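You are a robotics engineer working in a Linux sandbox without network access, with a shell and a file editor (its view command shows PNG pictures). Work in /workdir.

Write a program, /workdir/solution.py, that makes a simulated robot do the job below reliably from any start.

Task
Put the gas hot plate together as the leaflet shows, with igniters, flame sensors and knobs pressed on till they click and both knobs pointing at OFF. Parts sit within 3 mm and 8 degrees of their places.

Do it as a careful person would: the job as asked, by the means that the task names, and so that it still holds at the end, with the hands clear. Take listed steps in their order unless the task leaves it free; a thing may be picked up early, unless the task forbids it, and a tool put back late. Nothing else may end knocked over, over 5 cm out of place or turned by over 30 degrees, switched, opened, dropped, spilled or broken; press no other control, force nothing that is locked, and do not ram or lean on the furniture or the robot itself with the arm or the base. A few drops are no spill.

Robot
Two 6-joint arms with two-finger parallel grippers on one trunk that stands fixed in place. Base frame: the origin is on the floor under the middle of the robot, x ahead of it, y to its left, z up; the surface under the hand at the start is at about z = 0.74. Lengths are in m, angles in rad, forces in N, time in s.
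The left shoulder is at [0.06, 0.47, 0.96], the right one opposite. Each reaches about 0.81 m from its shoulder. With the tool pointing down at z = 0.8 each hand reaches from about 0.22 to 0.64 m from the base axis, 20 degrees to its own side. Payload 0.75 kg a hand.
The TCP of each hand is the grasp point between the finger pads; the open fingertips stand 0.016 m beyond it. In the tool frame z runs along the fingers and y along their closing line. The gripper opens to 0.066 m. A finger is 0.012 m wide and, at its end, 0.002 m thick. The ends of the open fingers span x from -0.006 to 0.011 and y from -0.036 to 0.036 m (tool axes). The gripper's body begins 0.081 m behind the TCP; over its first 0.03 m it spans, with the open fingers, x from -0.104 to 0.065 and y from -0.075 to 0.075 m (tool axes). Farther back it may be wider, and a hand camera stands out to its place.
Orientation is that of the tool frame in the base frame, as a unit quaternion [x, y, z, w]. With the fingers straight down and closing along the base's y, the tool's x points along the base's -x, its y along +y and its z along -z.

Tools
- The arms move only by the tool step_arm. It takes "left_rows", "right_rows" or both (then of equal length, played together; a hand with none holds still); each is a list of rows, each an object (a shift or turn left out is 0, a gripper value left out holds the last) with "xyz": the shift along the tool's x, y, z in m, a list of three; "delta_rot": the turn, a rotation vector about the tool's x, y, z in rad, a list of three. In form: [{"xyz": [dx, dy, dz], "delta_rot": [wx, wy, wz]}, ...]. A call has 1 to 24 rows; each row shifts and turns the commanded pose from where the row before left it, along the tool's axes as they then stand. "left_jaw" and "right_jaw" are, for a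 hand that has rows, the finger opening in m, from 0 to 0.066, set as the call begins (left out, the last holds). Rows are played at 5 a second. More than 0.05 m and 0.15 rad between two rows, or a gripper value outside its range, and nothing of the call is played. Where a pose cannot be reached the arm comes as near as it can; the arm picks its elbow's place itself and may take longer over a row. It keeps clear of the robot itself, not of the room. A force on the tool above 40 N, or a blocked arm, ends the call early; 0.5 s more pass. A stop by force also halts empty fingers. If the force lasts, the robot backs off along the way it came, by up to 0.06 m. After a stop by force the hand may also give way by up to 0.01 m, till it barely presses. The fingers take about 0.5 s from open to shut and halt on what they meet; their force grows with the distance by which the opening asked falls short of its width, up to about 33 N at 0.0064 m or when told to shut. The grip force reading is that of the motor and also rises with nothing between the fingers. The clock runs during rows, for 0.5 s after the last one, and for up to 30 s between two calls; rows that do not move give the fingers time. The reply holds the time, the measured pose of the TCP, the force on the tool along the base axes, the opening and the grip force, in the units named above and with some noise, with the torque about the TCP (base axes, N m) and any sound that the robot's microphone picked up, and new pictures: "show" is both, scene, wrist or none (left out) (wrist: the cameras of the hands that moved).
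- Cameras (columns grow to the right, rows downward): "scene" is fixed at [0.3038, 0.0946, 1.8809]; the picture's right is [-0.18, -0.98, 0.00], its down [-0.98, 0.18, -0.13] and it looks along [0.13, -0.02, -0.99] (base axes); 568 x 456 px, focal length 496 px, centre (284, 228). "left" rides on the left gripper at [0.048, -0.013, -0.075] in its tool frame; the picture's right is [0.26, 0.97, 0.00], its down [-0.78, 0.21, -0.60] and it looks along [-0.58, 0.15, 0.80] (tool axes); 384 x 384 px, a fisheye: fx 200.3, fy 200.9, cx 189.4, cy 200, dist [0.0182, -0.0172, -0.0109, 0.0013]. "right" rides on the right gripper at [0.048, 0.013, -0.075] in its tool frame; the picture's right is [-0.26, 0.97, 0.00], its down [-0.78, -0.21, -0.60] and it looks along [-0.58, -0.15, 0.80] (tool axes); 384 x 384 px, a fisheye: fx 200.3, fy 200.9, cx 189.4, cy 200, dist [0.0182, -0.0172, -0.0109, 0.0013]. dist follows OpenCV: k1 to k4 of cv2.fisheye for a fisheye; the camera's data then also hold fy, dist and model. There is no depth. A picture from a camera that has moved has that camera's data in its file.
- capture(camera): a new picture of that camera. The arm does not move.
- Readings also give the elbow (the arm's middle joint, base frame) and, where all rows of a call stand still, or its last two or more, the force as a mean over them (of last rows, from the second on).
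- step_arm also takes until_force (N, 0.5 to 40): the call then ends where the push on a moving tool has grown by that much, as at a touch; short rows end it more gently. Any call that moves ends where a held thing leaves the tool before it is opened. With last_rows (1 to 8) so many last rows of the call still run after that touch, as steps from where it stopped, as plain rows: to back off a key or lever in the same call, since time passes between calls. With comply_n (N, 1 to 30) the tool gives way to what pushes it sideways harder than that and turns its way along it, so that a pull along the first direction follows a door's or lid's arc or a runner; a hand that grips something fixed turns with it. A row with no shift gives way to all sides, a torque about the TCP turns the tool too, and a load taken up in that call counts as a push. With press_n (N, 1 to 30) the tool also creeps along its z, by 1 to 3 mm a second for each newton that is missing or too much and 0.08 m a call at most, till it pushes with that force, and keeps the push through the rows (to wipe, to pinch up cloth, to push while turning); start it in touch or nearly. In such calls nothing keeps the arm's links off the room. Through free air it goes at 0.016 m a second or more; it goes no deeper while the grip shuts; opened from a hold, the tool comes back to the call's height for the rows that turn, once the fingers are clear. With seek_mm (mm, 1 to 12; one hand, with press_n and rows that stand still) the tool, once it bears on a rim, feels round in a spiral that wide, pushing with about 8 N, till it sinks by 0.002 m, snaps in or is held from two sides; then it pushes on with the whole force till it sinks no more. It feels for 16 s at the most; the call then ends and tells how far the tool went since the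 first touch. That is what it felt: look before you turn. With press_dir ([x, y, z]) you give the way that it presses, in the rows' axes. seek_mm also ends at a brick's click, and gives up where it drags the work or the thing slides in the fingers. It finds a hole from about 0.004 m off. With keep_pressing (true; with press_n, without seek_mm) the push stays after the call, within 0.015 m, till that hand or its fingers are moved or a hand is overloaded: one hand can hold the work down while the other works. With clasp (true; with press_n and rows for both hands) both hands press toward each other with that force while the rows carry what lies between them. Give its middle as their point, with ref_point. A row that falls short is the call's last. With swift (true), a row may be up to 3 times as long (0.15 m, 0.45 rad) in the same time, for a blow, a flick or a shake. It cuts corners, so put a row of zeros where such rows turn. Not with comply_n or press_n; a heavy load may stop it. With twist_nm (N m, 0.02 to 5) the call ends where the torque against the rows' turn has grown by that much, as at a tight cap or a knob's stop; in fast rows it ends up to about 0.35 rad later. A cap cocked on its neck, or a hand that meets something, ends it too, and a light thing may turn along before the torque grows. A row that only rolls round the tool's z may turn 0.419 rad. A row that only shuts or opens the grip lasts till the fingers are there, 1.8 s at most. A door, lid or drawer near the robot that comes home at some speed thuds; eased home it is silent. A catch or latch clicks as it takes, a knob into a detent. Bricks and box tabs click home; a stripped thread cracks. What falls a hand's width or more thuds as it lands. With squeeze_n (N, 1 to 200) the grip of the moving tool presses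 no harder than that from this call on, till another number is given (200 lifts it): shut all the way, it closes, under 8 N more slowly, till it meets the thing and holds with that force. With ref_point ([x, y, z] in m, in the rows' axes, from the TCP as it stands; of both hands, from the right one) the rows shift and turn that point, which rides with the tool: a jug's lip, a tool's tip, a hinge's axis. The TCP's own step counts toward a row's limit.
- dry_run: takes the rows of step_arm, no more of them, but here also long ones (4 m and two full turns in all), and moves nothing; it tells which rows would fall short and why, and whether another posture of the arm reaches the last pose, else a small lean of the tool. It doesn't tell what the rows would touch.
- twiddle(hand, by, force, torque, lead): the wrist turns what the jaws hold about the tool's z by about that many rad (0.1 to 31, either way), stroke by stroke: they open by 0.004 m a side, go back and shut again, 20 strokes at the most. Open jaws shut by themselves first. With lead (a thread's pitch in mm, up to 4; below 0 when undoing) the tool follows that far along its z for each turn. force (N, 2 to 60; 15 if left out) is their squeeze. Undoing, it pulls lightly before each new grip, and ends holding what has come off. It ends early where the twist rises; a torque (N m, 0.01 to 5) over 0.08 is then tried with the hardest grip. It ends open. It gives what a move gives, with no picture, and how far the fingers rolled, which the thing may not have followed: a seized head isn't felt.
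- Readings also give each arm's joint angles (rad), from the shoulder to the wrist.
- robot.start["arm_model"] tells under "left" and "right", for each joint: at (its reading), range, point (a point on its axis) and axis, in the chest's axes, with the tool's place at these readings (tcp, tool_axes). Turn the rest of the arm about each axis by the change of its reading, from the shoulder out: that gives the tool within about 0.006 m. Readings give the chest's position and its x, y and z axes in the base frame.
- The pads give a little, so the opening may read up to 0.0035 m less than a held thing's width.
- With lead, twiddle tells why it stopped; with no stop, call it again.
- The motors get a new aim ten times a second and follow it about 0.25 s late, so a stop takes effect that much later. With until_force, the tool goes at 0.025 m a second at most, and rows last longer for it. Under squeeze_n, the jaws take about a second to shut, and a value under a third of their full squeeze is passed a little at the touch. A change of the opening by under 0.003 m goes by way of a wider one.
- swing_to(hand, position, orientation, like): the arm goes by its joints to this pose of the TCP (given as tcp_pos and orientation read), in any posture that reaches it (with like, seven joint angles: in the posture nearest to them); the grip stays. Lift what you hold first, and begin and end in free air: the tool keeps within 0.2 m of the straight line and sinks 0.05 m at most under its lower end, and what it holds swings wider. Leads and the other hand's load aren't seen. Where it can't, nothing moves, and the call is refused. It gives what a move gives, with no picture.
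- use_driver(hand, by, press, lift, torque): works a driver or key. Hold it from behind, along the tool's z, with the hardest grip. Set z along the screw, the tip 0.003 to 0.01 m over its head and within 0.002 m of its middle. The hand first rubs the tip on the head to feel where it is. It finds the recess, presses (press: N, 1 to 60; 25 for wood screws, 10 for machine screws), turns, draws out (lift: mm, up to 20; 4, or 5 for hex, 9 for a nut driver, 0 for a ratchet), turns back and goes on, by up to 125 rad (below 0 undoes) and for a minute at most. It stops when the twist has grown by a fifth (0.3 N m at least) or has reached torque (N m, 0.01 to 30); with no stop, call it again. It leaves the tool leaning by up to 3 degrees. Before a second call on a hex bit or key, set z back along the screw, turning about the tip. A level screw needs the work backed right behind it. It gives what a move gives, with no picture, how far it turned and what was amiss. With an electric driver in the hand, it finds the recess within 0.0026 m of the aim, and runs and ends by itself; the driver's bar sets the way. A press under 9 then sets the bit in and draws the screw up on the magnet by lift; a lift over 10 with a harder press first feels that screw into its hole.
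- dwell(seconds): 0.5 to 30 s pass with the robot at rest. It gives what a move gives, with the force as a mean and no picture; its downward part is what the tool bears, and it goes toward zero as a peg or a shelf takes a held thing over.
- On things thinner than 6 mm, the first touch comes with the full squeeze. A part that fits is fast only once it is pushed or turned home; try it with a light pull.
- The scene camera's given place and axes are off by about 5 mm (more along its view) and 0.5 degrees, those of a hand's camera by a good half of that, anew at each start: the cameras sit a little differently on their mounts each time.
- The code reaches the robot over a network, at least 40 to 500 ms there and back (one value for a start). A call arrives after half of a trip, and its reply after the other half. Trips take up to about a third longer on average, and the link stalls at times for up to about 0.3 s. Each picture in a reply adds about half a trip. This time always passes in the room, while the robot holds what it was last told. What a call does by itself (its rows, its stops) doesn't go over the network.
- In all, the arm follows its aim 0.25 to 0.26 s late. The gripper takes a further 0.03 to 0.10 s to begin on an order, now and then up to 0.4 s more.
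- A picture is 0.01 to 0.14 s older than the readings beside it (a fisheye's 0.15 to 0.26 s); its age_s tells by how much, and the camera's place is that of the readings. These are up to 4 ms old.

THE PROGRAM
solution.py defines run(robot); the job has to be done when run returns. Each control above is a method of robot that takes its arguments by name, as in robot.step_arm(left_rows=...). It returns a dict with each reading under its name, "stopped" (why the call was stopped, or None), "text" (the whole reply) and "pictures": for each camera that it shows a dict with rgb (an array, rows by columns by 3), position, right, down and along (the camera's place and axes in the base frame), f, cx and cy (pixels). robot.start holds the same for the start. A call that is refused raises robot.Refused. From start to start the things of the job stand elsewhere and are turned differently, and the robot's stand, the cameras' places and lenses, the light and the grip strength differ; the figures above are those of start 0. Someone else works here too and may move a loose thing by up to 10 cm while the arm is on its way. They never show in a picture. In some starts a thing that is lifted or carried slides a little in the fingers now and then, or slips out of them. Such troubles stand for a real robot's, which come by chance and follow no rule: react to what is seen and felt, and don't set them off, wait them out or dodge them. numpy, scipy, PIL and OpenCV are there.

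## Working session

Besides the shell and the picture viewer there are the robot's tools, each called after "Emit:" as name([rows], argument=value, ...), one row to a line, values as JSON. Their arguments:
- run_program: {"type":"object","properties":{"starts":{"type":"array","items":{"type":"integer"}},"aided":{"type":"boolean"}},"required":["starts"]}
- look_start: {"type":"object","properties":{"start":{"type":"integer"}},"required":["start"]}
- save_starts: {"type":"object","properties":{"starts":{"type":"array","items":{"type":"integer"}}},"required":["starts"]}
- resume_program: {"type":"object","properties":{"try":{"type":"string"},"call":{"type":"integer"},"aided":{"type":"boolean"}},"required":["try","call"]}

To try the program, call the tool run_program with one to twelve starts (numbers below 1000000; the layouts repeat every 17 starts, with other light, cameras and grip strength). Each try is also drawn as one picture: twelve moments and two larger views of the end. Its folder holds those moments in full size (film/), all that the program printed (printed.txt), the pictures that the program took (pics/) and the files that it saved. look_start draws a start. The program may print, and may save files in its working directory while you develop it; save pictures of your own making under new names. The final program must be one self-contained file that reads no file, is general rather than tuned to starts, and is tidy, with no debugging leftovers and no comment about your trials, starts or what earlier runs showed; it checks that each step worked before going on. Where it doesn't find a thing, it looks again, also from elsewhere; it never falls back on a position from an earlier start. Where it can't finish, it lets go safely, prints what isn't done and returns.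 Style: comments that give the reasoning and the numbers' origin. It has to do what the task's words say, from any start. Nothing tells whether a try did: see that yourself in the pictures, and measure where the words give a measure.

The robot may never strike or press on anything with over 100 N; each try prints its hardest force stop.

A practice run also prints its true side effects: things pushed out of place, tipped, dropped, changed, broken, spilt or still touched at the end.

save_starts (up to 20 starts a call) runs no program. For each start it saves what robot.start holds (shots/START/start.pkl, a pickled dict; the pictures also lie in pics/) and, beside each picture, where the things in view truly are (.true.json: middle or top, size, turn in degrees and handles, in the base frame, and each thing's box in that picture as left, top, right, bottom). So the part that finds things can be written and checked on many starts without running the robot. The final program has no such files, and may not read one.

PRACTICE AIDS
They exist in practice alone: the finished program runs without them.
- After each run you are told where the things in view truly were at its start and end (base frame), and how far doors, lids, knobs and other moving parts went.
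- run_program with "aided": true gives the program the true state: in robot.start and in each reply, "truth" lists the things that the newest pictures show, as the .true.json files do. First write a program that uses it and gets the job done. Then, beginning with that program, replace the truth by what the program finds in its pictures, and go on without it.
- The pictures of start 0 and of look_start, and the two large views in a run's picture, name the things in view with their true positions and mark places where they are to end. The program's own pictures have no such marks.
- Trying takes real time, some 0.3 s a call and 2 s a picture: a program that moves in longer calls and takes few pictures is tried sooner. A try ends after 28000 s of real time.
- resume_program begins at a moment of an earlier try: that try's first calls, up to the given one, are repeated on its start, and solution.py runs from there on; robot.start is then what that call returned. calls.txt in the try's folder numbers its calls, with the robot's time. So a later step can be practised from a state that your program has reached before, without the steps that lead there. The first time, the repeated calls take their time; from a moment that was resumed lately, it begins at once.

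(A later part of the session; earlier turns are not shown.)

Emit:
run_program(starts=[51,55,56,57,60,64])

```text
start 51: the program ran to its end; ended at 1906 s after 600 calls; force stops 0; side effects: none; picture: runs/024_start51/film.png
truly, at the start (base frame, m): chrome drip ring middle [0.41, 0.29, 0.759], turned -90.0 degrees; large burner head middle [0.359, 0.16, 0.764], turned 162.0 degrees; large burner cap middle [0.367, -0.013, 0.759], turned -75.0 degrees; iron grate middle [0.654, 0.359, 0.779], turned -19.0 degrees; chrome drip ring middle [0.368, -0.272, 0.759], turned 38.0 degrees; small burner head middle [0.322, -0.146, 0.756], turned -89.0 degrees; small burner cap middle [0.378, 0.071, 0.759], turned -136.0 degrees; iron grate middle [0.633, -0.301, 0.779], turned 17.0 degrees; white igniter middle [0.311, 0.029, 0.754], turned 7.0 degrees; copper flame sensor middle [0.455, 0.412, 0.766], turned 25.0 degrees; burner knob middle [0.325, 0.389, 0.759], turned 97.0 degrees; white igniter middle [0.307, -0.04, 0.754], turned 81.0 degrees; copper flame sensor middle [0.522, -0.351, 0.766], turned -77.0 degrees; burner knob middle [0.419, -0.427, 0.758], turned -75.0 degrees; hot plate job board middle [0.5, 0.01, 0.748], turned -90.0 degrees; hot plate case middle [0.555, 0.01, 0.791], turned -90.0 degrees
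truly, at the end (base frame, m): chrome drip ring middle [0.566, 0.105, 0.821], turned -41.0 degrees; large burner head middle [0.567, 0.106, 0.832], turned -154.0 degrees; large burner cap middle [0.567, 0.106, 0.845], turned -43.0 degrees; iron grate middle [0.568, 0.105, 0.841], turned -91.0 degrees; chrome drip ring middle [0.568, -0.085, 0.821], turned 25.0 degrees; small burner head middle [0.567, -0.085, 0.832], turned -172.0 degrees; small burner cap middle [0.478, -0.003, 0.824], turned -147.0 degrees; iron grate middle [0.567, -0.085, 0.841], turned 0.0 degrees; white igniter middle [0.533, 0.105, 0.833], turned 38.0 degrees; copper flame sensor middle [0.601, 0.105, 0.834], turned 163.0 degrees; burner knob middle [0.38, 0.352, 0.763], turned 64.0 degrees; burner knob middle [0.484, 0.04, 0.828], turned -91.0 degrees
DROP flame sensor [ 33. 207.  48.]
flame sensor: the way was cut short
DROP flame sensor [  41. -132.   48.]
flame sensor: the way was cut short
drip ring: the fingers missed it
drip ring: it is not where it was
DROP small head [-174. -130.   55.]
small head: the way was cut short
DROP small cap [-77.  -9.  50.]
small cap: the way was cut short
small cap: it does not sit right
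DROP grate [  66. -260.   69.]
grate: the way was cut short
DROP knob [-212.  377.   80.]
knob: the way was cut short
knob: it is not where it was
knob: the case is not where it was
knob: it is not where it was
knob: no hold reaches it
knob: no hold reaches it
knob: no hold reaches it
knob: no hold reaches it
knob: no hold reaches it
knob: no hold reaches it
knob: no hold reaches it
Not on: knob

start 55: the program ran to its end; ended at 392 s after 108 calls; force stops 0; side effects: none; picture: runs/024_start55/film.png
truly, at the start (base frame, m): chrome drip ring middle [0.36, 0.29, 0.759], turned -90.0 degrees; large burner head middle [0.34, 0.17, 0.764], turned -90.0 degrees; large burner cap middle [0.34, -0.068, 0.759], turned -90.0 degrees; iron grate middle [0.586, 0.347, 0.779], turned -150.0 degrees; chrome drip ring middle [0.411, -0.258, 0.759], turned 179.0 degrees; small burner head middle [0.41, -0.367, 0.764], turned -4.0 degrees; small burner cap middle [0.286, 0.045, 0.759], turned -46.0 degrees; iron grate middle [0.61, -0.296, 0.779], turned 163.0 degrees; white igniter middle [0.355, 0.091, 0.766], turned 162.0 degrees; copper flame sensor middle [0.47, 0.216, 0.766], turned 104.0 degrees; burner knob middle [0.397, 0.395, 0.763], turned 144.0 degrees; white igniter middle [0.38, 0.003, 0.766], turned 73.0 degrees; burner knob middle [0.289, -0.383, 0.763], turned -106.0 degrees; hot plate case middle [0.505, 0.01, 0.791], turned -90.0 degrees; hot plate job board middle [0.45, 0.01, 0.748], turned -90.0 degrees
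truly, at the end (base frame, m): chrome drip ring middle [0.36, 0.29, 0.759], turned -90.0 degrees; large burner head middle [0.34, 0.17, 0.764], turned -90.0 degrees; large burner cap middle [0.34, -0.068, 0.759], turned -90.0 degrees; iron grate middle [0.586, 0.347, 0.779], turned -150.0 degrees; chrome drip ring middle [0.411, -0.258, 0.759], turned 179.0 degrees; small burner head middle [0.41, -0.367, 0.764], turned -4.0 degrees; small burner cap middle [0.286, 0.045, 0.759], turned -46.0 degrees; iron grate middle [0.61, -0.296, 0.779], turned 163.0 degrees; white igniter middle [0.483, 0.105, 0.833], turned 162.0 degrees; copper flame sensor middle [0.47, 0.216, 0.766], turned 104.0 degrees; burner knob middle [0.397, 0.395, 0.763], turned 144.0 degrees; burner knob middle [0.289, -0.383, 0.763], turned -105.0 degrees
DROP igniter [-59. -53.  49.]
igniter: the way was cut short
igniter: no hold reaches it
igniter: no hold reaches it
igniter: no hold reaches it
igniter: no hold reaches it
igniter: no hold reaches it
igniter: no hold reaches it
igniter: no hold reaches it
igniter: no hold reaches it
igniter: no hold reaches it
igniter: no hold reaches it
Not on: igniter, flame sensor, flame sensor, drip ring, drip ring, large head, small head, large cap, small cap, grate, grate, knob, knob

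start 56: the program ran to its end; ended at 1798 s after 469 calls; force stops 0; side effects: none; picture: runs/024_start56/film.png
truly, at the start (base frame, m): chrome drip ring middle [0.383, 0.364, 0.759], turned -176.0 degrees; large burner head middle [0.371, 0.156, 0.764], turned 96.0 degrees; large burner cap middle [0.342, -0.03, 0.759], turned -122.0 degrees; iron grate middle [0.601, 0.386, 0.779], turned -84.0 degrees; chrome drip ring middle [0.364, -0.161, 0.759], turned -2.0 degrees; small burner head middle [0.425, -0.409, 0.752], turned 7.0 degrees; small burner cap middle [0.34, 0.068, 0.759], turned -76.0 degrees; iron grate middle [0.634, -0.297, 0.779], turned -14.0 degrees; white igniter middle [0.422, 0.113, 0.766], turned 141.0 degrees; copper flame sensor middle [0.47, 0.444, 0.766], turned 154.0 degrees; burner knob middle [0.357, 0.466, 0.763], turned -13.0 degrees; white igniter middle [0.385, 0.038, 0.766], turned -90.0 degrees; burner knob middle [0.339, -0.328, 0.763], turned 148.0 degrees; hot plate job board middle [0.5, 0.06, 0.748], turned -90.0 degrees; hot plate case middle [0.555, 0.06, 0.791], turned -90.0 degrees
truly, at the end (base frame, m): chrome drip ring middle [0.567, 0.155, 0.821], turned -145.0 degrees; large burner head middle [0.567, 0.155, 0.832], turned 148.0 degrees; large burner cap middle [0.342, -0.03, 0.759], turned -122.0 degrees; iron grate middle [0.601, 0.386, 0.779], turned -84.0 degrees; chrome drip ring middle [0.567, -0.035, 0.821], turned -79.0 degrees; small burner head middle [0.508, -0.373, 0.761], turned -8.0 degrees; small burner cap middle [0.34, 0.068, 0.759], turned -76.0 degrees; iron grate middle [0.634, -0.297, 0.779], turned -14.0 degrees; white igniter middle [0.533, 0.155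, 0.833], turned 112.0 degrees; copper flame sensor middle [0.601, 0.155, 0.834], turned 79.0 degrees; burner knob middle [0.357, 0.466, 0.763], turned -13.0 degrees; burner knob middle [0.339, -0.328, 0.763], turned 148.0 degrees
igniter: it did not click
DROP flame sensor [ -30. -331.   51.]
flame sensor: the way was cut short
DROP drip ring [-160.  294.   55.]
drip ring: the way was cut short
DROP small head [ -58. -406.   49.]
small head: the way was cut short
small head: it is not where it was
small head: it is not where it was
small head: it is not where it was
small head: it is not where it was
Not on: small head, large cap, small cap, grate, grate, knob, knob

start 57: the program ran to its end; ended at 821 s after 301 calls; force stops 0; side effects: none; picture: runs/024_start57/film.png
truly, at the start (base frame, m): chrome drip ring middle [0.41, 0.34, 0.759], turned -90.0 degrees; large burner head middle [0.323, 0.227, 0.758], turned 172.0 degrees; large burner cap middle [0.39, -0.018, 0.759], turned -90.0 degrees; iron grate middle [0.61, 0.362, 0.779], turned 75.0 degrees; chrome drip ring middle [0.41, -0.22, 0.759], turned -90.0 degrees; small burner head middle [0.39, -0.1, 0.764], turned -90.0 degrees; small burner cap middle [0.416, 0.223, 0.759], turned -115.0 degrees; iron grate middle [0.58, -0.226, 0.779], turned -90.0 degrees; white igniter middle [0.343, 0.073, 0.766], turned 46.0 degrees; copper flame sensor middle [0.548, 0.491, 0.754], turned -121.0 degrees; burner knob middle [0.388, 0.456, 0.763], turned 167.0 degrees; white igniter middle [0.405, 0.056, 0.766], turned -41.0 degrees; copper flame sensor middle [0.537, -0.331, 0.766], turned -62.0 degrees; burner knob middle [0.323, -0.361, 0.759], turned 172.0 degrees; hot plate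 job board middle [0.5, 0.06, 0.748], turned -90.0 degrees; hot plate case middle [0.555, 0.06, 0.791], turned -90.0 degrees
truly, at the end (base frame, m): chrome drip ring middle [0.567, 0.155, 0.821], turned -133.0 degrees; large burner head middle [0.566, 0.155, 0.832], turned -35.0 degrees; large burner cap middle [0.566, 0.155, 0.845], turned -76.0 degrees; iron grate middle [0.56, 0.374, 0.779], turned 74.0 degrees; chrome drip ring middle [0.567, -0.036, 0.821], turned -151.0 degrees; small burner head middle [0.566, -0.035, 0.832], turned -45.0 degrees; small burner cap middle [0.566, -0.035, 0.845], turned -153.0 degrees; iron grate middle [0.58, -0.226, 0.779], turned -90.0 degrees; white igniter middle [0.533, 0.155, 0.833], turned 76.0 degrees; burner knob middle [0.388, 0.456, 0.763], turned 167.0 degrees; white igniter middle [0.537, -0.035, 0.833], turned -71.0 degrees; burner knob middle [0.323, -0.361, 0.759], turned 172.0 degrees
DROP small cap [-88.  57.  54.]
small cap: the way was cut short
grate: it is not where it was
grate: no hold reaches it
grate: no hold reaches it
grate: no hold reaches it
grate: no hold reaches it
grate: no hold reaches it
grate: no hold reaches it
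grate: no hold reaches it
grate: no hold reaches it
grate: no hold reaches it
grate: no hold reaches it
grate: no hold reaches it
Not on: grate, grate, knob, knob

start 60: the program ran to its end; ended at 978 s after 407 calls; force stops 0; side effects: none; picture: runs/024_start60/film.png
truly, at the start (base frame, m): chrome drip ring middle [0.364, 0.237, 0.759], turned 168.0 degrees; large burner head middle [0.39, 0.12, 0.764], turned -90.0 degrees; large burner cap middle [0.593, -0.277, 0.759], turned 57.0 degrees; iron grate middle [0.58, 0.246, 0.779], turned -90.0 degrees; chrome drip ring middle [0.41, -0.32, 0.759], turned -90.0 degrees; small burner head middle [0.42, -0.132, 0.764], turned -97.0 degrees; small burner cap middle [0.39, 0.038, 0.759], turned -90.0 degrees; iron grate middle [0.624, -0.429, 0.777], turned 79.0 degrees; burner knob middle [0.346, 0.349, 0.763], turned -1.0 degrees; white igniter middle [0.412, -0.038, 0.766], turned 103.0 degrees; copper flame sensor middle [0.515, -0.484, 0.754], turned -80.0 degrees; burner knob middle [0.324, -0.479, 0.751], turned 16.0 degrees; hot plate case middle [0.555, -0.04, 0.791], turned -90.0 degrees; hot plate job board middle [0.5, -0.04, 0.748], turned -90.0 degrees
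truly, at the end (base frame, m): chrome drip ring middle [0.566, 0.056, 0.821], turned -144.0 degrees; large burner head middle [0.567, 0.056, 0.832], turned -134.0 degrees; large burner cap middle [0.567, 0.056, 0.845], turned 13.0 degrees; iron grate middle [0.567, 0.056, 0.841], turned -89.0 degrees; chrome drip ring middle [0.568, -0.136, 0.821], turned -30.0 degrees; small burner head middle [0.567, -0.135, 0.832], turned -67.0 degrees; small burner cap middle [0.566, -0.135, 0.845], turned -105.0 degrees; iron grate middle [0.566, -0.135, 0.841], turned 90.0 degrees; white igniter middle [0.533, 0.055, 0.833], turned -132.0 degrees; burner knob middle [0.484, -0.01, 0.828], turned -90.0 degrees; white igniter middle [0.537, -0.135, 0.833], turned 91.0 degrees; copper flame sensor middle [0.597, -0.135, 0.834], turned -125.0 degrees; burner knob middle [0.484, -0.07, 0.828], turned -88.0 degrees
DROP small head [-134.  -94.   18.]
small head: the way was cut short
DROP large cap [-20.  58.  49.]
large cap: the way was cut short
The hot plate is put together.

start 64: the program ran to its end; ended at 1211 s after 496 calls; force stops 0; side effects: none; picture: runs/024_start64/film.png
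truly, at the start (base frame, m): chrome drip ring middle [0.46, 0.29, 0.759], turned -90.0 degrees; large burner head middle [0.394, 0.16, 0.764], turned 5.0 degrees; large burner cap middle [0.44, -0.068, 0.759], turned -90.0 degrees; iron grate middle [0.651, 0.332, 0.779], turned 8.0 degrees; chrome drip ring middle [0.46, -0.27, 0.759], turned -90.0 degrees; small burner head middle [0.401, -0.133, 0.764], turned 94.0 degrees; small burner cap middle [0.44, 0.088, 0.759], turned -90.0 degrees; iron grate middle [0.68, -0.345, 0.779], turned 5.0 degrees; white igniter middle [0.397, 0.106, 0.766], turned 81.0 degrees; copper flame sensor middle [0.469, 0.406, 0.766], turned -31.0 degrees; burner knob middle [0.375, 0.396, 0.759], turned -75.0 degrees; white igniter middle [0.39, 0.0, 0.766], turned -46.0 degrees; copper flame sensor middle [0.453, -0.406, 0.766], turned -9.0 degrees; burner knob middle [0.409, -0.386, 0.763], turned -29.0 degrees; hot plate job board middle [0.55, 0.01, 0.748], turned -90.0 degrees; hot plate case middle [0.605, 0.01, 0.791], turned -90.0 degrees
truly, at the end (base frame, m): chrome drip ring middle [0.617, 0.106, 0.821], turned -16.0 degrees; large burner head middle [0.616, 0.105, 0.832], turned -40.0 degrees; large burner cap middle [0.616, 0.105, 0.845], turned -22.0 degrees; iron grate middle [0.617, 0.108, 0.841], turned 0.0 degrees; chrome drip ring middle [0.617, -0.085, 0.821], turned -165.0 degrees; small burner cap middle [0.616, -0.085, 0.845], turned -86.0 degrees; iron grate middle [0.616, -0.085, 0.841], turned 0.0 degrees; white igniter middle [0.583, 0.105, 0.833], turned 126.0 degrees; burner knob middle [0.534, 0.04, 0.828], turned -89.0 degrees; copper flame sensor middle [0.647, -0.085, 0.834], turned -99.0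 degrees; burner knob middle [0.534, -0.02, 0.828], turned -92.0 degrees
DROP flame sensor [ 39. 136.  45.]
flame sensor: the way was cut short
DROP large head [-210.  152.   16.]
large head: the way was cut short
DROP large cap [-15.  58.  53.]
large cap: the way was cut short
DROP grate [  39. -174.   66.]
grate: the way was cut short
The hot plate is put together.
```

```bash
cd /workdir && ls && ls src dev runs | head -100 && wc -l src/* && cat dev/final.sh dev/mk.sh
```

```text
__pycache__
dev
ov.py
ov2.py
pics
runs
shots
solution.py
src
start0
tmp
tr.py
dev:
ba.py
e1.py
e2.py
e3.py
e4.py
e5.py
e6.py
final.sh
findbench.py
findstat.py
fing.py
judgeb.py
k2.py
kin.py
lib0.py
lib1.py
lie.py
load.py
m0.py
m1.py
m2.py
mk.sh
mlog.py
mont.py
par.py
plansim.py
plot.py
rec.py
shapes.py
slide.py
sub.py
tools.py
vis.py
x0.py
x1.py
x2.py
x3.py
x4.py
x5.py
x6.py

runs:
002_start9
003_start0
004_start4
005_start1
005_start2
005_start4
006_start4
007_start4
008_start11
008_start2
008_start5
009_start4
010_start4
011_start4
012_start0
012_start1
012_start10
012_start13
012_start16
012_start3
012_start6
012_start7
012_start8
013_start2
014_start2
015_start2
016_start2
016_start5
017_start5
018_start2
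019_start0
019_start1
019_start3
019_start5
019_start7
019_start9
020_start21
020_start28
020_start29
020_start31
020_start32
021_start10
021_start11
021_start12
021_start13
021_start14
021_start15
021_start16
021_start4
021_start6
021_start7
021_start8
022_start34
022_start37
022_start39
022_start41
022_start42
  105 src/a_geom.py
  141 src/b_solids.py
   64 src/c1_shapes.py
   99 src/c2_parts.py
  189 src/d_fit.py
  241 src/e_arm.py
   87 src/f_rig.py
  245 src/g_find.py
  156 src/h_plan.py
  356 src/i_job.py
 1683 total
#!/bin/bash
cd /workdir; cat src/[a-z]*_*.py > solution.py; python3 -m py_compile solution.py
#!/bin/bash
# dev build: loads the recorder from dev/, so it is never a self-contained solution
cd /workdir; cat src/[a-z]*_*.py > solution.py
for f in dev/rec.py "$@"; do echo "exec(open('/workdir/$f').read())" >> solution.py; done; python3 -m py_compile solution.py
```

```bash
cd /workdir && cat src/a_geom* src/b_solids* src/c1_shapes*
```

```text
"""Assembles the two-burner gas hot plate as its leaflet shows."""
import collections
import copy
import functools
import itertools
import re

import cv2
import numpy as np
from scipy import ndimage
from scipy.spatial import ConvexHull, KDTree
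from scipy.spatial.transform import Rotation

MM = 1e-3
DEG = np.pi / 180
X, Y, Z = np.eye(3)
EYE = np.eye(4)


# ---------------------------------------------------------------- geometry
# Poses are 4 x 4 matrices in metres. Shapes are written down in millimetres.

def unit(v):
    return v / np.maximum(np.linalg.norm(v, axis=-1, keepdims=True), 1e-12)


def norm(v):
    return float(np.linalg.norm(v))


def apart(points, point):
    """Distances as seen from above."""
    return np.linalg.norm((points - point)[..., :2], axis=-1)


def rot(v):
    """Rotation matrix of a rotation vector."""
    return cv2.Rodrigues(np.asarray(v, float))[0]


def rvec(R):
    return Rotation.from_matrix(R[:3, :3]).as_rotvec()


def frame(R=EYE[:3, :3], p=(0, 0, 0)):
    T = np.eye(4)
    T[:3, :3], T[:3, 3] = R, p
    return T


def shift(p):
    return frame(p=p)


def turn(v):
    return frame(rot(v))


def inv(T):
    return frame(T[:3, :3].T, -T[:3, :3].T @ T[:3, 3])


def at(T, points):
    return np.asarray(points) @ T[:3, :3].T + T[:3, 3]


def pos(T):
    return T[:3, 3]


def about(x, centre):
    """The motion that turns by x[3:] about a centre and shifts by x[:3]."""
    R = rot(x[3:])
    return frame(R, centre + x[:3] - R @ centre)


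def between(A, B):
    """Shift and turn (base axes) that take pose A to pose B."""
    return np.r_[pos(B) - pos(A), rvec(B[:3, :3] @ A[:3, :3].T)]


def moved(T, x):
    return about(x, pos(T)) @ T


def wrap(a, period=2 * np.pi):
    return (a + period / 2) % period - period / 2


def yaw_of(T):
    return np.arctan2(T[1, 0], T[0, 0])


def lean_of(T):
    return np.arccos(np.clip(T[2, 2], -1, 1))


def spread(mm, degrees):
    """Covariance of a pose with these standard deviations."""
    return np.diag(np.r_[np.broadcast_to(mm, 3) * MM, np.broadcast_to(degrees, 3) * DEG] ** 2)


def pointing(heading, tilt=0.0):
    """Fingers down, leaning their tips forward by tilt; the camera trails behind them."""
    return rot(Z * heading) @ rot(Y * (np.pi - tilt))


# ---------------------------------------------------------------- solids
# A shape is a list of solids. Each solid tells its outline as seen from an eye and
# which points it hides. Its tone says how it differs from what lies behind it.

ANY, DARK, LIGHT, GREEN, BRASS, COPPER, UNSEEN = range(7)
TONES = np.array([[0, 0, 0], [-.33, -.33, -.33], [.33, .33, .33], [-1, 1, 0],
                  [.5, .3, -.8], [1, -1, 0]], np.float32)
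DOT_GAP = 5 * MM    # half a fingertip's width


def evenly(count):
    return np.linspace(0, 2 * np.pi, count, endpoint=False)


def strung(a, b):
    return np.linspace(a, b, 2 + int(norm(b - a) / DOT_GAP))


class Lathe:
    """A turned solid. The profile (r, z) runs from the bottom outward, up and inward.

    Its circles count where they are outline (rims) or always (creases); walls are the
    segments whose sides count.
    """

    def __init__(self, profile, tone, xy=(0, 0), rims=None, walls=None, creases=()):
        self.profile = np.array(profile, float) * MM
        self.centre = np.array([*xy, 0.]) * MM
        self.tone, self.creases = tone, creases
        along = unit(np.diff(self.profile, axis=0))
        self.normals = np.c_[along[:, 1], -along[:, 0]]
        self.rims = range(1, len(profile) - 1) if rims is None else rims
        self.walls = np.flatnonzero(self.normals[:, 0] > 0.1) if walls is None else walls

    def outline(self, eye, gap):
        """Yields points, their tangents, outward normals and tone, some gap apart."""
        eye = eye - self.centre
        for i in sorted({*self.rims, *self.creases}):
            r, z = self.profile[i]
            before, after = self.normals[i - 1], self.normals[i]
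            angles = evenly(int(np.clip(2 * np.pi * r / gap, 12, 160)))
            out = np.c_[np.cos(angles), np.sin(angles), 0 * angles]
            sight = np.c_[out @ eye - r, eye[2] - z + 0 * angles]
            rim = ((sight @ before > 0) != (sight @ after > 0)) & (i in self.rims)
            keep = rim | (i in self.creases)
            out, (nr, nz) = out[keep], unit(before + after)
            yield (self.centre + r * out + z * Z, out @ [[0, 1, 0], [-1, 0, 0], [0, 0, 0]],
                   nr * out + nz * Z, np.where(rim[keep], self.tone, ANY))
        aside = max(np.hypot(eye[0], eye[1]), 1e-9)
        for i in self.walls:
            (r0, z0), (r1, z1) = self.profile[i:i + 2]
            nr, nz = self.normals[i]
            cos = (r0 - nz * (eye[2] - z0) / nr) / aside
            count = max(1, round(np.hypot(r1 - r0, z1 - z0) * aside / norm(eye) / gap))
            ones, t = np.ones((count, 1)), (np.arange(count)[:, None] + 0.5) / count
            for side in (-1, 1):
                angle = np.arctan2(eye[1], eye[0]) + side * np.arccos(np.clip(cos, -1, 1))
                out = np.array([np.cos(angle), np.sin(angle), 0])
                line = (r1 - r0) * out + (z1 - z0) * Z
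                if abs(cos) < 1:
                    yield (self.centre + r0 * out + z0 * Z + t * line, ones * unit(line),
                           ones * (nr * out + nz * Z), np.full(count, self.tone))

    def dots(self):
        """Points on the surface, for keeping clear of it."""
        circles = np.vstack([strung(a, b) for a, b in zip(self.profile, self.profile[1:])])
        return self.centre + np.array([(r * np.cos(angle), r * np.sin(angle), z) for r, z in circles
                                       for angle in evenly(6 + int(2 * np.pi * r / DOT_GAP))])

    def hides(self, points, eye):
        """Cuts each line of sight with the cone of each segment."""
        start, sight = (points - self.centre)[:, None], (eye - points)[:, None]
        (r0, z0), (dr, dz) = self.profile[:-1].T, np.diff(self.profile, axis=0).T
        rise = np.where(np.abs(sight[..., 2]) < 1e-7, 1e-7, sight[..., 2])
        t0, t1 = (z0 - start[..., 2]) / rise, np.where(dz == 0, 1e-6, dz) / rise
        x0, x1 = start[..., :2] + t0[..., None] * sight[..., :2], t1[..., None] * sight[..., :2]
        a = (x1 * x1).sum(-1) - dr * dr + 1e-18
        b = (x0 * x1).sum(-1) - r0 * dr
        root = b * b - a * ((x0 * x0).sum(-1) - r0 * r0)
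        hit = np.zeros(root.shape, bool)
        for side in (-1, 1):
            u = (-b + side * np.sqrt(np.maximum(root, 0))) / a
            t = t0 + u * t1
            hit |= (root >= 0) & (u >= 0) & (u <= 1) & (t > 0) & (t < 1)
        return hit.any(1)


class Hull:
    """A convex solid. Where lines (pairs of corners) are given, only these edges count."""

    def __init__(self, corners, tone, lines=None, always=False):
        self.corners = np.array(corners, float) * MM
        self.centre, self.tone, self.always = self.corners.mean(0), tone, always
        hull = ConvexHull(self.corners)
        self.planes, self.edges, self.pairs = hull.equations, [], []
        for f, (face, beside) in enumerate(zip(hull.simplices, hull.neighbors)):
            for corner, g in zip(face, beside):
                pair = tuple(sorted(face[face != corner]))
                bent = self.planes[f, :3] @ self.planes[g, :3] < 0.99999
                if f < g and bent:
                    self.pairs.append(list(pair))
                    if tone != UNSEEN and (lines is None or pair in lines):
                        self.edges.append((pair, self.planes[[f, g]]))
        self.edges.sort(key=lambda edge: edge[0])

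    def outline(self, eye, gap):
        for pair, planes in self.edges:
            a, b = self.corners[list(pair)]
            facing = planes[:, :3] @ eye + planes[:, 3] > 0
            if self.always or facing[0] != facing[1]:
                count = int(np.clip(norm(b - a) / gap, 1, 100))
                ones, t = np.ones((count, 1)), (np.arange(count)[:, None] + 0.5) / count
                out = planes[:, :3].sum(0) * ([1, 1, 0.01] if self.always else 1)
                yield a + t * (b - a), ones * unit(b - a), ones * unit(out), np.full(count, self.tone)

    def dots(self):
        return np.vstack([strung(*self.corners[pair]) for pair in self.pairs])

    def distance(self, points):
        """How near the nearest point comes, at the least; below zero inside."""
        return (self.planes[:, :3] @ points.T + self.planes[:, 3:]).max(0).min(initial=1.0)

    def hides(self, points, eye):
        height = points @ self.planes[:, :3].T + self.planes[:, 3]
        climb = (eye - points) @ self.planes[:, :3].T + 1e-15
        t = -height / climb
        return np.where(climb < 0, t, 0).max(1).clip(0) < np.where(climb > 0, t, 1).min(1).clip(None, 1)


def block(low, high, tone, yaw=0.0, **options):
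    corners = np.array(list(itertools.product(*zip(low, high))))
    return Hull(corners @ rot(Z * yaw).T, tone, **options)


def rod(radius, bottom, top, tone, xy=(0, 0), **options):
    return Lathe([(0, bottom), (radius, bottom), (radius, top), (0, top)], tone, xy, **options)


TOP_EDGES = {(1, 3), (1, 5), (3, 7), (5, 7)}   # of a block


# ---------------------------------------------------------------- shapes
# All sizes were measured in close pictures of the hand cameras, to about 0.3 mm.

TABLE_Z, BOARD_Z, CASE_Z = 0.740, 0.752, 0.814
BOARD_HALF, CASE_HALF = np.array([0.165, 0.425]), np.array([0.095, 0.180])
TABLE_FRONT, TABLE_LEFT = -0.200, 0.440     # in the board's frame
PEGS = np.array([(0, 395), (0, -395), (-115, 22), (-115, -22)])     # on the mat

# The case's frame: the middle of its top, x away from the knobs, y toward the large burner.
BURNERS = np.array([(12, 95), (12, -95)])
PINS = np.array([(33.8, 0), (30.1, 0)])     # ahead of and behind each burner's middle
SPINDLES = np.array([(-71, 30), (-71, -30)])


def case_shape():
    # The top's edge is rounded, so its outline lies a little inside the full size.
    shape = [block((-94.3, -179.2, -4), (94.3, 179.2, -1.4), LIGHT, lines=TOP_EDGES),
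             block((-93.7, -178.7, -56), (93.7, 178.7, -4), UNSEEN)]
    for burner, pin, spindle, bore in zip(BURNERS, PINS, SPINDLES, (12.3, 9.6)):
        neck = [(0, 4.8), (17, 4.8), (17, 16.7), (bore + 1.6, 16.7), (bore, 15), (bore, 4.8), (0, 4.8)]
        shape += [Lathe([(0, 0), (40, 0), (40, 3.2), (38.6, 4.7), (0, 4.7)], DARK, burner),
                  Lathe(neck, ANY, burner, rims=(1,), walls=(1,), creases=(3,)),
                  rod(3.4, 4.8, 6.6, BRASS, burner, walls=(), rims=(2,)),
                  rod(1.25, 4.8, 13.8, BRASS, burner + pin),
                  rod(1.25, 4.8, 13, ANY, burner - pin, rims=()),
                  rod(5.8, 0, 1.5, DARK, spindle),
                  rod(2.6, 1.5, 11.7, BRASS, spindle)]
    return shape


CASE = case_shape()
MAT = [block((-162, -422, -0.1), (162, 422, 0), GREEN, lines=TOP_EDGES, always=True)]
BOARD = [block((-165, -425, -12), (165, 425, -1), UNSEEN)]

# One finger in the tool's frame, y from half the opening: its wedge and the knuckle behind.
FINGER = np.array([(8.9, 0, 15.2), (-0.9, 0, 15.2), (8.9, 1.85, 15.2), (-0.9, 1.85, 15.2),
                   (18, 4.5, -30), (18, 21.5, -30), (-17.1, 4.5, -30), (-17.1, 21.5, -30)])
FINGER_EDGES = {(0, 1), (0, 2), (0, 4), (0, 5), (1, 6), (2, 3), (2, 5)}
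KNUCKLE = np.array([(x, y, z) for y in (5, 27) for x, z in
                    ((18, -30), (21, -42), (29, -49), (31, -56), (23, -75), (-14, -75), (-28, -60), (-17, -30))])


# The gripper's body is a cross within the task's figures: the rail, a stalk and the camera.
BODY = [block((-40, -75, -140), (40, 75, -81), UNSEEN), block((-104, -26, -125), (-40, 26, -81), UNSEEN),
        block((32, -32, -111), (65, 32, -63), UNSEEN)]


@functools.lru_cache(64)
def fingers(jaw):
    """The two wedges, then the two knuckles."""
    return [Hull((corners + [0, jaw / MM / 2, 0]) * [1, side, 1], tone, lines=FINGER_EDGES)
            for corners, tone in ((FINGER, ANY), (KNUCKLE, UNSEEN)) for side in (1, -1)]


# What the hand must miss besides the parts: in the case's, the board's and the base frame.
# The leaflet stands somewhere behind the case and leans back; its solid covers all such places.
CASE_BULK = [block((-95, -180, -62), (95, 180, 0), UNSEEN)]
CASE_DOTS = np.vstack([solid.dots() for solid in CASE[2:] + CASE_BULK])
BOARD_BULK = [block((-165, -425, -50), (165, 425, 0), UNSEEN),
              Hull([(x, y, z) for y in (-300, 300) for x, z in ((220, -12), (285, 260), (400, 260), (400, -12))], UNSEEN)]
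ROOM_BULK = [block((-500, -1500, 0), (1500, 1500, 740), UNSEEN), block((-100, -610, 0), (180, 610, 835), UNSEEN),
             block((-20, 390, 0), (140, 550, 1000), UNSEEN), block((-20, -550, 0), (140, -390, 1000), UNSEEN)]
```

```bash
cd /workdir && cat src/c2_parts* src/d_fit*
```

```text
# ---------------------------------------------------------------- parts
# A part's frame: the middle of its foot, z up, x along a knob's pointer.

PAD = np.array([4, 0, 11]) * MM    # the middle of the patch with which the fingertips touch
JAW_OPEN = 0.066
TILTS = (-40, -30, -20, -10, 0, 10, 20, 25, 30, 35, 40, 45, 50)


class Hold:
    """A way to pinch a part: the tool's pose in the part's frame and the width between the pads."""

    def __init__(self, point, width, tilt, heading=0):
        axes = rot(Z * heading * DEG) @ pointing(0.0, tilt * DEG)
        self.pose, self.width = frame(axes, np.array(point) * MM) @ shift(-PAD), width * MM
        self.jaw = min(self.width + 16 * MM, JAW_OPEN)
        # The camera sees best, and a press twists the part least, at a slight forward tilt.
        self.cost = ((tilt - 15) / 30) ** 2


class Kind:
    """A sort of part. It looks the same after each of its turns about its axis."""

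    def __init__(self, name, shape, tone, radii, leans, seats, rises, holds, turns=24, click=False):
        self.name, self.shape, self.tone, self.holds = name, shape, tone, holds
        self.radii = radii         # of circles that lie on it and beside it, seen from above
        self.leans = np.array(leans) * DEG     # how it can lie: on a side, or over the board's edge
        self.seats = [shift(np.array(seat) * MM) for seat in seats]     # in the case's frame
        self.rises = np.array(rises) * MM      # heights over its seat at which it meets guides
        self.click = click         # whether it snaps on
        self.turns = [turn(Z * angle) for angle in evenly(turns)]
        self.round = turns == 24
        self.yaws = [0] if self.round else evenly(12)[:12 // turns]     # that look different
        self.dots = np.vstack([solid.dots() for solid in shape])
        self.radius, self.height = np.hypot(*self.dots[:, :2].T).max(), self.dots[:, 2].max()
        self.middle = Z * self.height / 2


def at_height(places, z):
    return [(x, y, z) for x, y in places]


def pin_holds(z):
    """The second lot is for one on its side: the tips reach just 3.4 mm past its axis."""
    steep = np.array([-70, -60, -50, -45, -40, 45, 50, 55, 60, 70, 90])
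    backs = np.sign(steep) * (4.2 * np.abs(np.sin(steep * DEG)) + 4.9 * np.cos(steep * DEG) - 3.4)
    return ([Hold((0, 0, z), 9.6, tilt) for tilt in TILTS]
            + [Hold((-back, 0, z), 9.6, tilt) for back, tilt in zip(backs, steep)])


def head(name, burner, radius, stem):
    top = [(0, 10), (radius, 10), (radius, 24), (12.1, 24), (10.6, 22.5), (10.6, 17), (0, 17)]
    shape = [Lathe(top, BRASS, rims=(1, 2), walls=(1,), creases=(3,)), rod(stem, 0, 10, ANY, rims=(1,))]
    return Kind(name, shape, BRASS, (radius - 8, radius + 7), (0, 40), [(*burner, 6)], [11],
                [Hold((0, 0, 19), 2 * radius, tilt) for tilt in TILTS])


def cap(name, burner, radius):
    top = [(0, 6), (radius, 6), (radius, 13.5), (radius - 1.5, 15), (0, 15)]
    # Its top may mirror something light, and the shadow under it may be darker than itself.
    shape = [Lathe(top, DARK, rims=(2,), creases=(1, 3)), rod(10, 0, 6, DARK, rims=(1,))]
    return Kind(name, shape, DARK, (radius - 8, radius + 6), (0, 30), [(*burner, 23.5)], [7],
                [Hold((0, 0, 12.5), 2 * radius, tilt) for tilt in TILTS])


CERAMIC = Lathe([(0, 0), (4.7, 0), (4.7, 20.4), (3.7, 21.4), (0, 21.4)], ANY, walls=(1,), creases=(3,))
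PROBE = Lathe([(0, 15.7), (2.35, 15.7), (2.35, 23.8), (1, 28), (0, 28)], ANY, rims=(3,))
IGNITER = Kind('igniter', [CERAMIC, rod(1, 21.4, 28, ANY, rims=())],
               LIGHT, (2, 9), (0, 90), at_height(BURNERS - PINS, 5), [9], pin_holds(14), click=True)
SENSOR = Kind('flame sensor', [rod(4.6, 0, 15.7, COPPER), PROBE],
              COPPER, (2, 9), (0, 90), at_height(BURNERS + PINS, 6), [8], pin_holds(12), click=True)

# The ring is pinched by its wall. Its rolled rim and the lip round its hole each show two edges.
DISH = [(41.9, 0), (60, 0), (64.4, 12.4), (63.4, 13.7), (62.5, 13.7), (58, 1.5), (44.5, 1.5),
        (43.5, 2.9), (41.9, 2.7), (41.9, 0), (60, 0)]
RING = Kind('drip ring', [Lathe(DISH, ANY, rims=(1, 2, 3, 8, 9), walls=(), creases=(4, 7))],
            ANY, (53, 35, 71), (0, 8), at_height(BURNERS, 0), [35, 6],
            [Hold((0, side * 61.8, 10), 2.5, tilt) for side in (1, -1) for tilt in TILTS])

HEADS = head('large head', BURNERS[0], 27, 12), head('small head', BURNERS[1], 21, 9)
CAPS = cap('large cap', BURNERS[0], 28), cap('small cap', BURNERS[1], 22)

# The grate is pinched by the inner end of an arm, the place nearest to its weight.
HOOP = [(68.7, 0), (74, 0), (74, 6.5), (68.7, 6.5), (68.7, 0), (74, 0)]
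GRATE = Kind('grate', [Lathe(HOOP, DARK, walls=())]
             + [block(low, high, DARK, yaw) for yaw in evenly(4) + np.pi / 4
                for low, high in (((68.8, -2.4, 6.5), (74, 2.4, 42.4)), ((31, -2.3, 42.4), (74, 2.3, 54)))],
             DARK, (71, 63, 79), (0, 8), at_height(BURNERS, 0), [14],
             [Hold((27, 27, 49), 4.6, tilt, heading) for heading in (45, 225) for tilt in TILTS], turns=4)

# The knob is pinched by the sides or the ends of its bar. OFF lies along the case's x.
KNOB = Kind('knob', [rod(18, 0, 5.2, DARK), block((-15.6, -4.5, 5.2), (15.6, 4.5, 23), DARK),
                     block((3, -2, 23), (15.4, 2, 23.3), LIGHT, lines=TOP_EDGES, always=True)],
            DARK, (12, 24), (0, 33), at_height(SPINDLES, 2), [10],
            [Hold((0, 0, 14), width, tilt, heading) for tilt in TILTS
             for heading, width in ((0, 9), (180, 9), (90, 31), (270, 31))], turns=1, click=True)

LEAFLET_ORDER = (IGNITER, SENSOR, RING, *HEADS, *CAPS, GRATE, KNOB)


# ---------------------------------------------------------------- pictures and fitting

class View:
    """A picture with its lens. pose is the camera's; fingers masks the hand that bears it."""

    def __init__(self, picture):
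        axes = np.array([picture['right'], picture['down'], picture['along']]).T
        self.read = frame(Rotation.from_matrix(axes).as_matrix(), picture['position'])
        self.pose, self.rgb = self.read, picture['rgb']
        self.focal = np.array([picture['f'], picture.get('fy', picture['f'])])
        self.centre = np.array([picture['cx'], picture['cy']]) - 0.5
        self.bends = np.r_[1, picture['dist']] if picture.get('model') == 'fisheye' else None
        self.clear = np.zeros(self.rgb.shape[:2], bool)
        self.clear[3:-3, 3:-3] = True
        if self.bends is not None:
            # A fisheye's picture is black beyond about 212 px and smeared just inside that.
            rows, columns = np.indices(self.clear.shape)
            self.clear &= np.hypot(columns - self.centre[0], rows - self.centre[1]) < 208
        self.lens, self.hand, self.blinds = self.clear.copy(), None, []

    def pixels(self, points):
        """Projects points that are given in the camera's frame."""
        if self.bends is None:
            return points[..., :2] / np.maximum(points[..., 2:], 1e-3) * self.focal + self.centre
        r = np.maximum(np.hypot(points[..., 0], points[..., 1]), 1e-9)
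        angle = np.minimum(np.arctan2(r, points[..., 2]), 1.5)
        bent = angle * np.polyval(self.bends[::-1], angle * angle)
        return points[..., :2] * (bent / r)[..., None] * self.focal + self.centre

    def project(self, points):
        return self.pixels(at(inv(self.pose), points))

    def shows(self, uv):
        index = np.clip(np.rint(uv).astype(int), 0, np.array(self.clear.shape[::-1]) - 1)
        return self.clear[index[..., 1], index[..., 0]]

    @functools.lru_cache(18)
    def slopes(self, blur):
        """Colour gradients, scaled so that a clean edge reads about as high as its step."""
        smooth = cv2.GaussianBlur(self.rgb.astype(np.float32), (0, 0), blur)
        smooth *= 1.25 * np.hypot(blur, 0.9)
        return cv2.Sobel(smooth, -1, 1, 0, ksize=1), cv2.Sobel(smooth, -1, 0, 1, ksize=1)


def sample(image, uv):
    uv = uv.astype(np.float32)
    return cv2.remap(image, uv[..., 0], uv[..., 1], cv2.INTER_LINEAR, borderMode=cv2.BORDER_REPLICATE)


def unhidden(points, eye, things):
    """Which points no thing, a (shape, pose), hides from the eye."""
    seen = np.ones(len(points), bool)
    for shape, pose in things:
        back = inv(pose)
        for solid in shape:
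            if seen.any():
                seen[seen] = ~solid.hides(at(back, points[seen]), at(back, eye))
    return seen


class Edges:
    """The outline of a shape at a pose, as far as one view shows it, some pixels apart."""

    def __init__(self, view, shape, pose, others, gap):
        self.view, eye = view, at(inv(pose), pos(view.pose))
        runs = [run for solid in shape
                for run in solid.outline(eye, gap * norm(eye - solid.centre) / view.focal[0])]
        points, tangents, normals, tones = map(np.concatenate, zip(*runs))
        uv = view.project(at(pose, points))
        keep = view.shows(uv)
        # Lifted a little off their solid, so that they don't hide themselves.
        keep[keep] = unhidden(at(pose, (points + 0.15 * MM * normals)[keep]), pos(view.pose),
                              [(shape, pose), *others, *view.blinds])
        self.share, self.count = keep.mean(), int(keep.sum())
        self.points, self.tones, self.uv = points[keep], tones[keep], uv[keep]
        self.along = unit(view.project(at(pose, self.points + 1e-5 * tangents[keep])) - self.uv)
        across = self.along[:, ::-1] * [1, -1]
        outward = view.project(at(pose, self.points + 1e-5 * normals[keep])) - self.uv
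        self.out = across * np.where((outward * across).sum(1) < 0, -1, 1)[:, None]

    def contrast(self, uv, blur):
        """The step in the expected tone across and along the outline, at rows of pixels."""
        gx, gy = (sample(slope, uv) for slope in self.view.slopes(blur))
        steps = []
        for way in np.float32([self.out, self.along]):
            step = gx * way[:, None, :1] + gy * way[:, None, 1:]
            steps.append(np.where((self.tones == ANY)[:, None], np.sqrt(np.einsum('ijk,ijk->ij', step, step) / 3),
                                  -np.einsum('ijk,ik->ij', step, TONES[self.tones])))
        return steps[0], np.abs(steps[1])

    def motion(self, pose, pivot):
        """The pixels at a pose, and how they move with a shift and a turn about the pivot."""
        points = at(pose, self.points)
        uv = self.view.project(points)
        slope = np.stack([(self.view.project(points + 1e-5 * axis) - uv) / 1e-5 for axis in (X, Y, Z)], -1)
        return uv, np.concatenate([slope, np.cross((points - pivot)[:, None], slope)], -1)

    def measure(self, span):
        """Finds each point's edge within span pixels, preferring strong and near ones."""
        steps = np.arange(-span - 1, span + 1.01, 0.5)
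        uv = self.uv[:, None] + steps[:, None] * self.out[:, None]
        across, along = np.mean([self.contrast(uv + k * self.along[:, None], 0.7) for k in (-.8, .8)], 0)
        inner = across[:, 1:-1]
        peaks = (inner >= across[:, :-2]) & (inner > across[:, 2:]) & (inner > 1.3 * along[:, 1:-1])
        merit = peaks * np.sqrt(np.maximum(inner, 0)) * np.exp(-(steps[1:-1] / span) ** 2)
        best = merit.argmax(1) + 1
        a, b, c = (across[np.arange(self.count), best + k] for k in (-1, 0, 1))
        offset = steps[best] + 0.25 * np.clip((a - c) / np.minimum(a - 2 * b + c, -1e-6), -1, 1)
        self.found = self.uv + self.out * offset[:, None]
        # Grain makes steps of a few grey levels; one of 10 counts half.
        self.weight = (merit.max(1) > 0) * b * b / (b * b + 100)


class Fit:
    """Fits a shape's pose to views, starting from a guess with a covariance about a pivot."""

    def __init__(self, views, shape, guess, cov, others=(), pivot=None):
        self.views, self.shape, self.others = views, shape, others
        self.guess = self.pose = guess
        self.cov, self.information = cov, np.linalg.inv(cov)
        self.pivot = pos(guess) if pivot is None else pivot
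        self.quality = self.support = self.share = 0.0
        self.merit = -np.inf    # ranks rival fits: outline found, less outline missed

    def edges(self, gap):
        edges = [Edges(view, self.shape, self.pose, self.others, gap) for view in self.views]
        return [e for e in edges if e.count]

    def offset(self):
        """Shift of the pivot and turn from the guess to the fitted pose."""
        change = self.pose @ inv(self.guess)
        return np.r_[at(change, self.pivot) - self.pivot, rvec(change)]

    def doubt(self):
        """How many pixels the outline may lie off its guess."""
        root = np.linalg.cholesky(self.cov)
        slopes = [e.motion(self.pose, self.pivot)[1] @ root for e in self.edges(10)]
        return np.sqrt(np.median((np.vstack(slopes) ** 2).sum((1, 2)))) if slopes else 0.0

    def search(self, tries=400, steps=12):
        """Random search, narrowing on the best tries while the pictures get sharper."""
        random, cov, prior = np.random.default_rng(0), self.cov, np.linalg.inv(self.cov)
        best = self.offset()[None]
        for step in range(steps):
            if step % 4 == 0:
                edges, centre = self.edges(5), self.offset()
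                motions = [e.motion(self.pose, self.pivot + centre[:3]) for e in edges]
                if not edges:
                    break
            root = np.linalg.cholesky(cov + 1e-4 * self.cov)
            poses = np.vstack([best, best.mean(0) + random.standard_normal((tries, 6)) @ root.T])
            score = -0.5 * ((poses @ prior) * poses).sum(1)
            for e, (uv, slope) in zip(edges, motions):
                scatter = np.sqrt(np.median(((slope @ root) ** 2).sum((1, 2))))
                blur = min(blur for blur in (1.2, 2, 3, 4.5, 7) if blur == 7 or blur > scatter / 3)
                across, along = e.contrast(uv[:, None] + (slope @ (poses - centre).T).transpose(0, 2, 1), blur)
                step_height = np.maximum(across - 0.7 * along, 0)
                score += (step_height / (step_height + 20) - 0.2).sum(0)
            best = poses[np.argsort(-score)[:tries // 16]]
            cov = 1.3 * np.cov(best.T)
            self.pose, self.merit = about(best[0], self.pivot) @ self.guess, score.max()
        return self

    def settle(self, spans=(4, 3, 2, 1.5)):
        """Robust least squares on the nearest edges. quality is the share of them that fit."""
        prior = np.linalg.inv(self.cov)
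        for span in spans:
            edges = self.edges(2.5)
            for e in edges:
                e.measure(span)
            for _ in range(3):
                offset = self.offset()
                pivot, self.information, pull = self.pivot + offset[:3], prior.copy(), -prior @ offset
                self.support = 0.0
                for e in edges:
                    uv, slope = e.motion(self.pose, pivot)
                    miss = ((e.found - uv) * e.out).sum(1)
                    slope = np.einsum('ij,ijk->ik', e.out, slope)
                    weight = e.weight / (1 + (miss / (0.45 * span)) ** 2) ** 2
                    self.information += slope.T @ (slope * weight[:, None])
                    pull += slope.T @ (weight * miss)
                    self.support += (e.weight * (np.abs(miss) < 1.2)).sum()
                self.pose = about(np.linalg.solve(self.information, pull), pivot) @ self.pose
            count = sum(e.count for e in edges)
            self.quality, self.merit = self.support / max(1, count), self.support - 0.5 * count
            self.share = max([e.share for e in edges], default=0.0)
        return self
```

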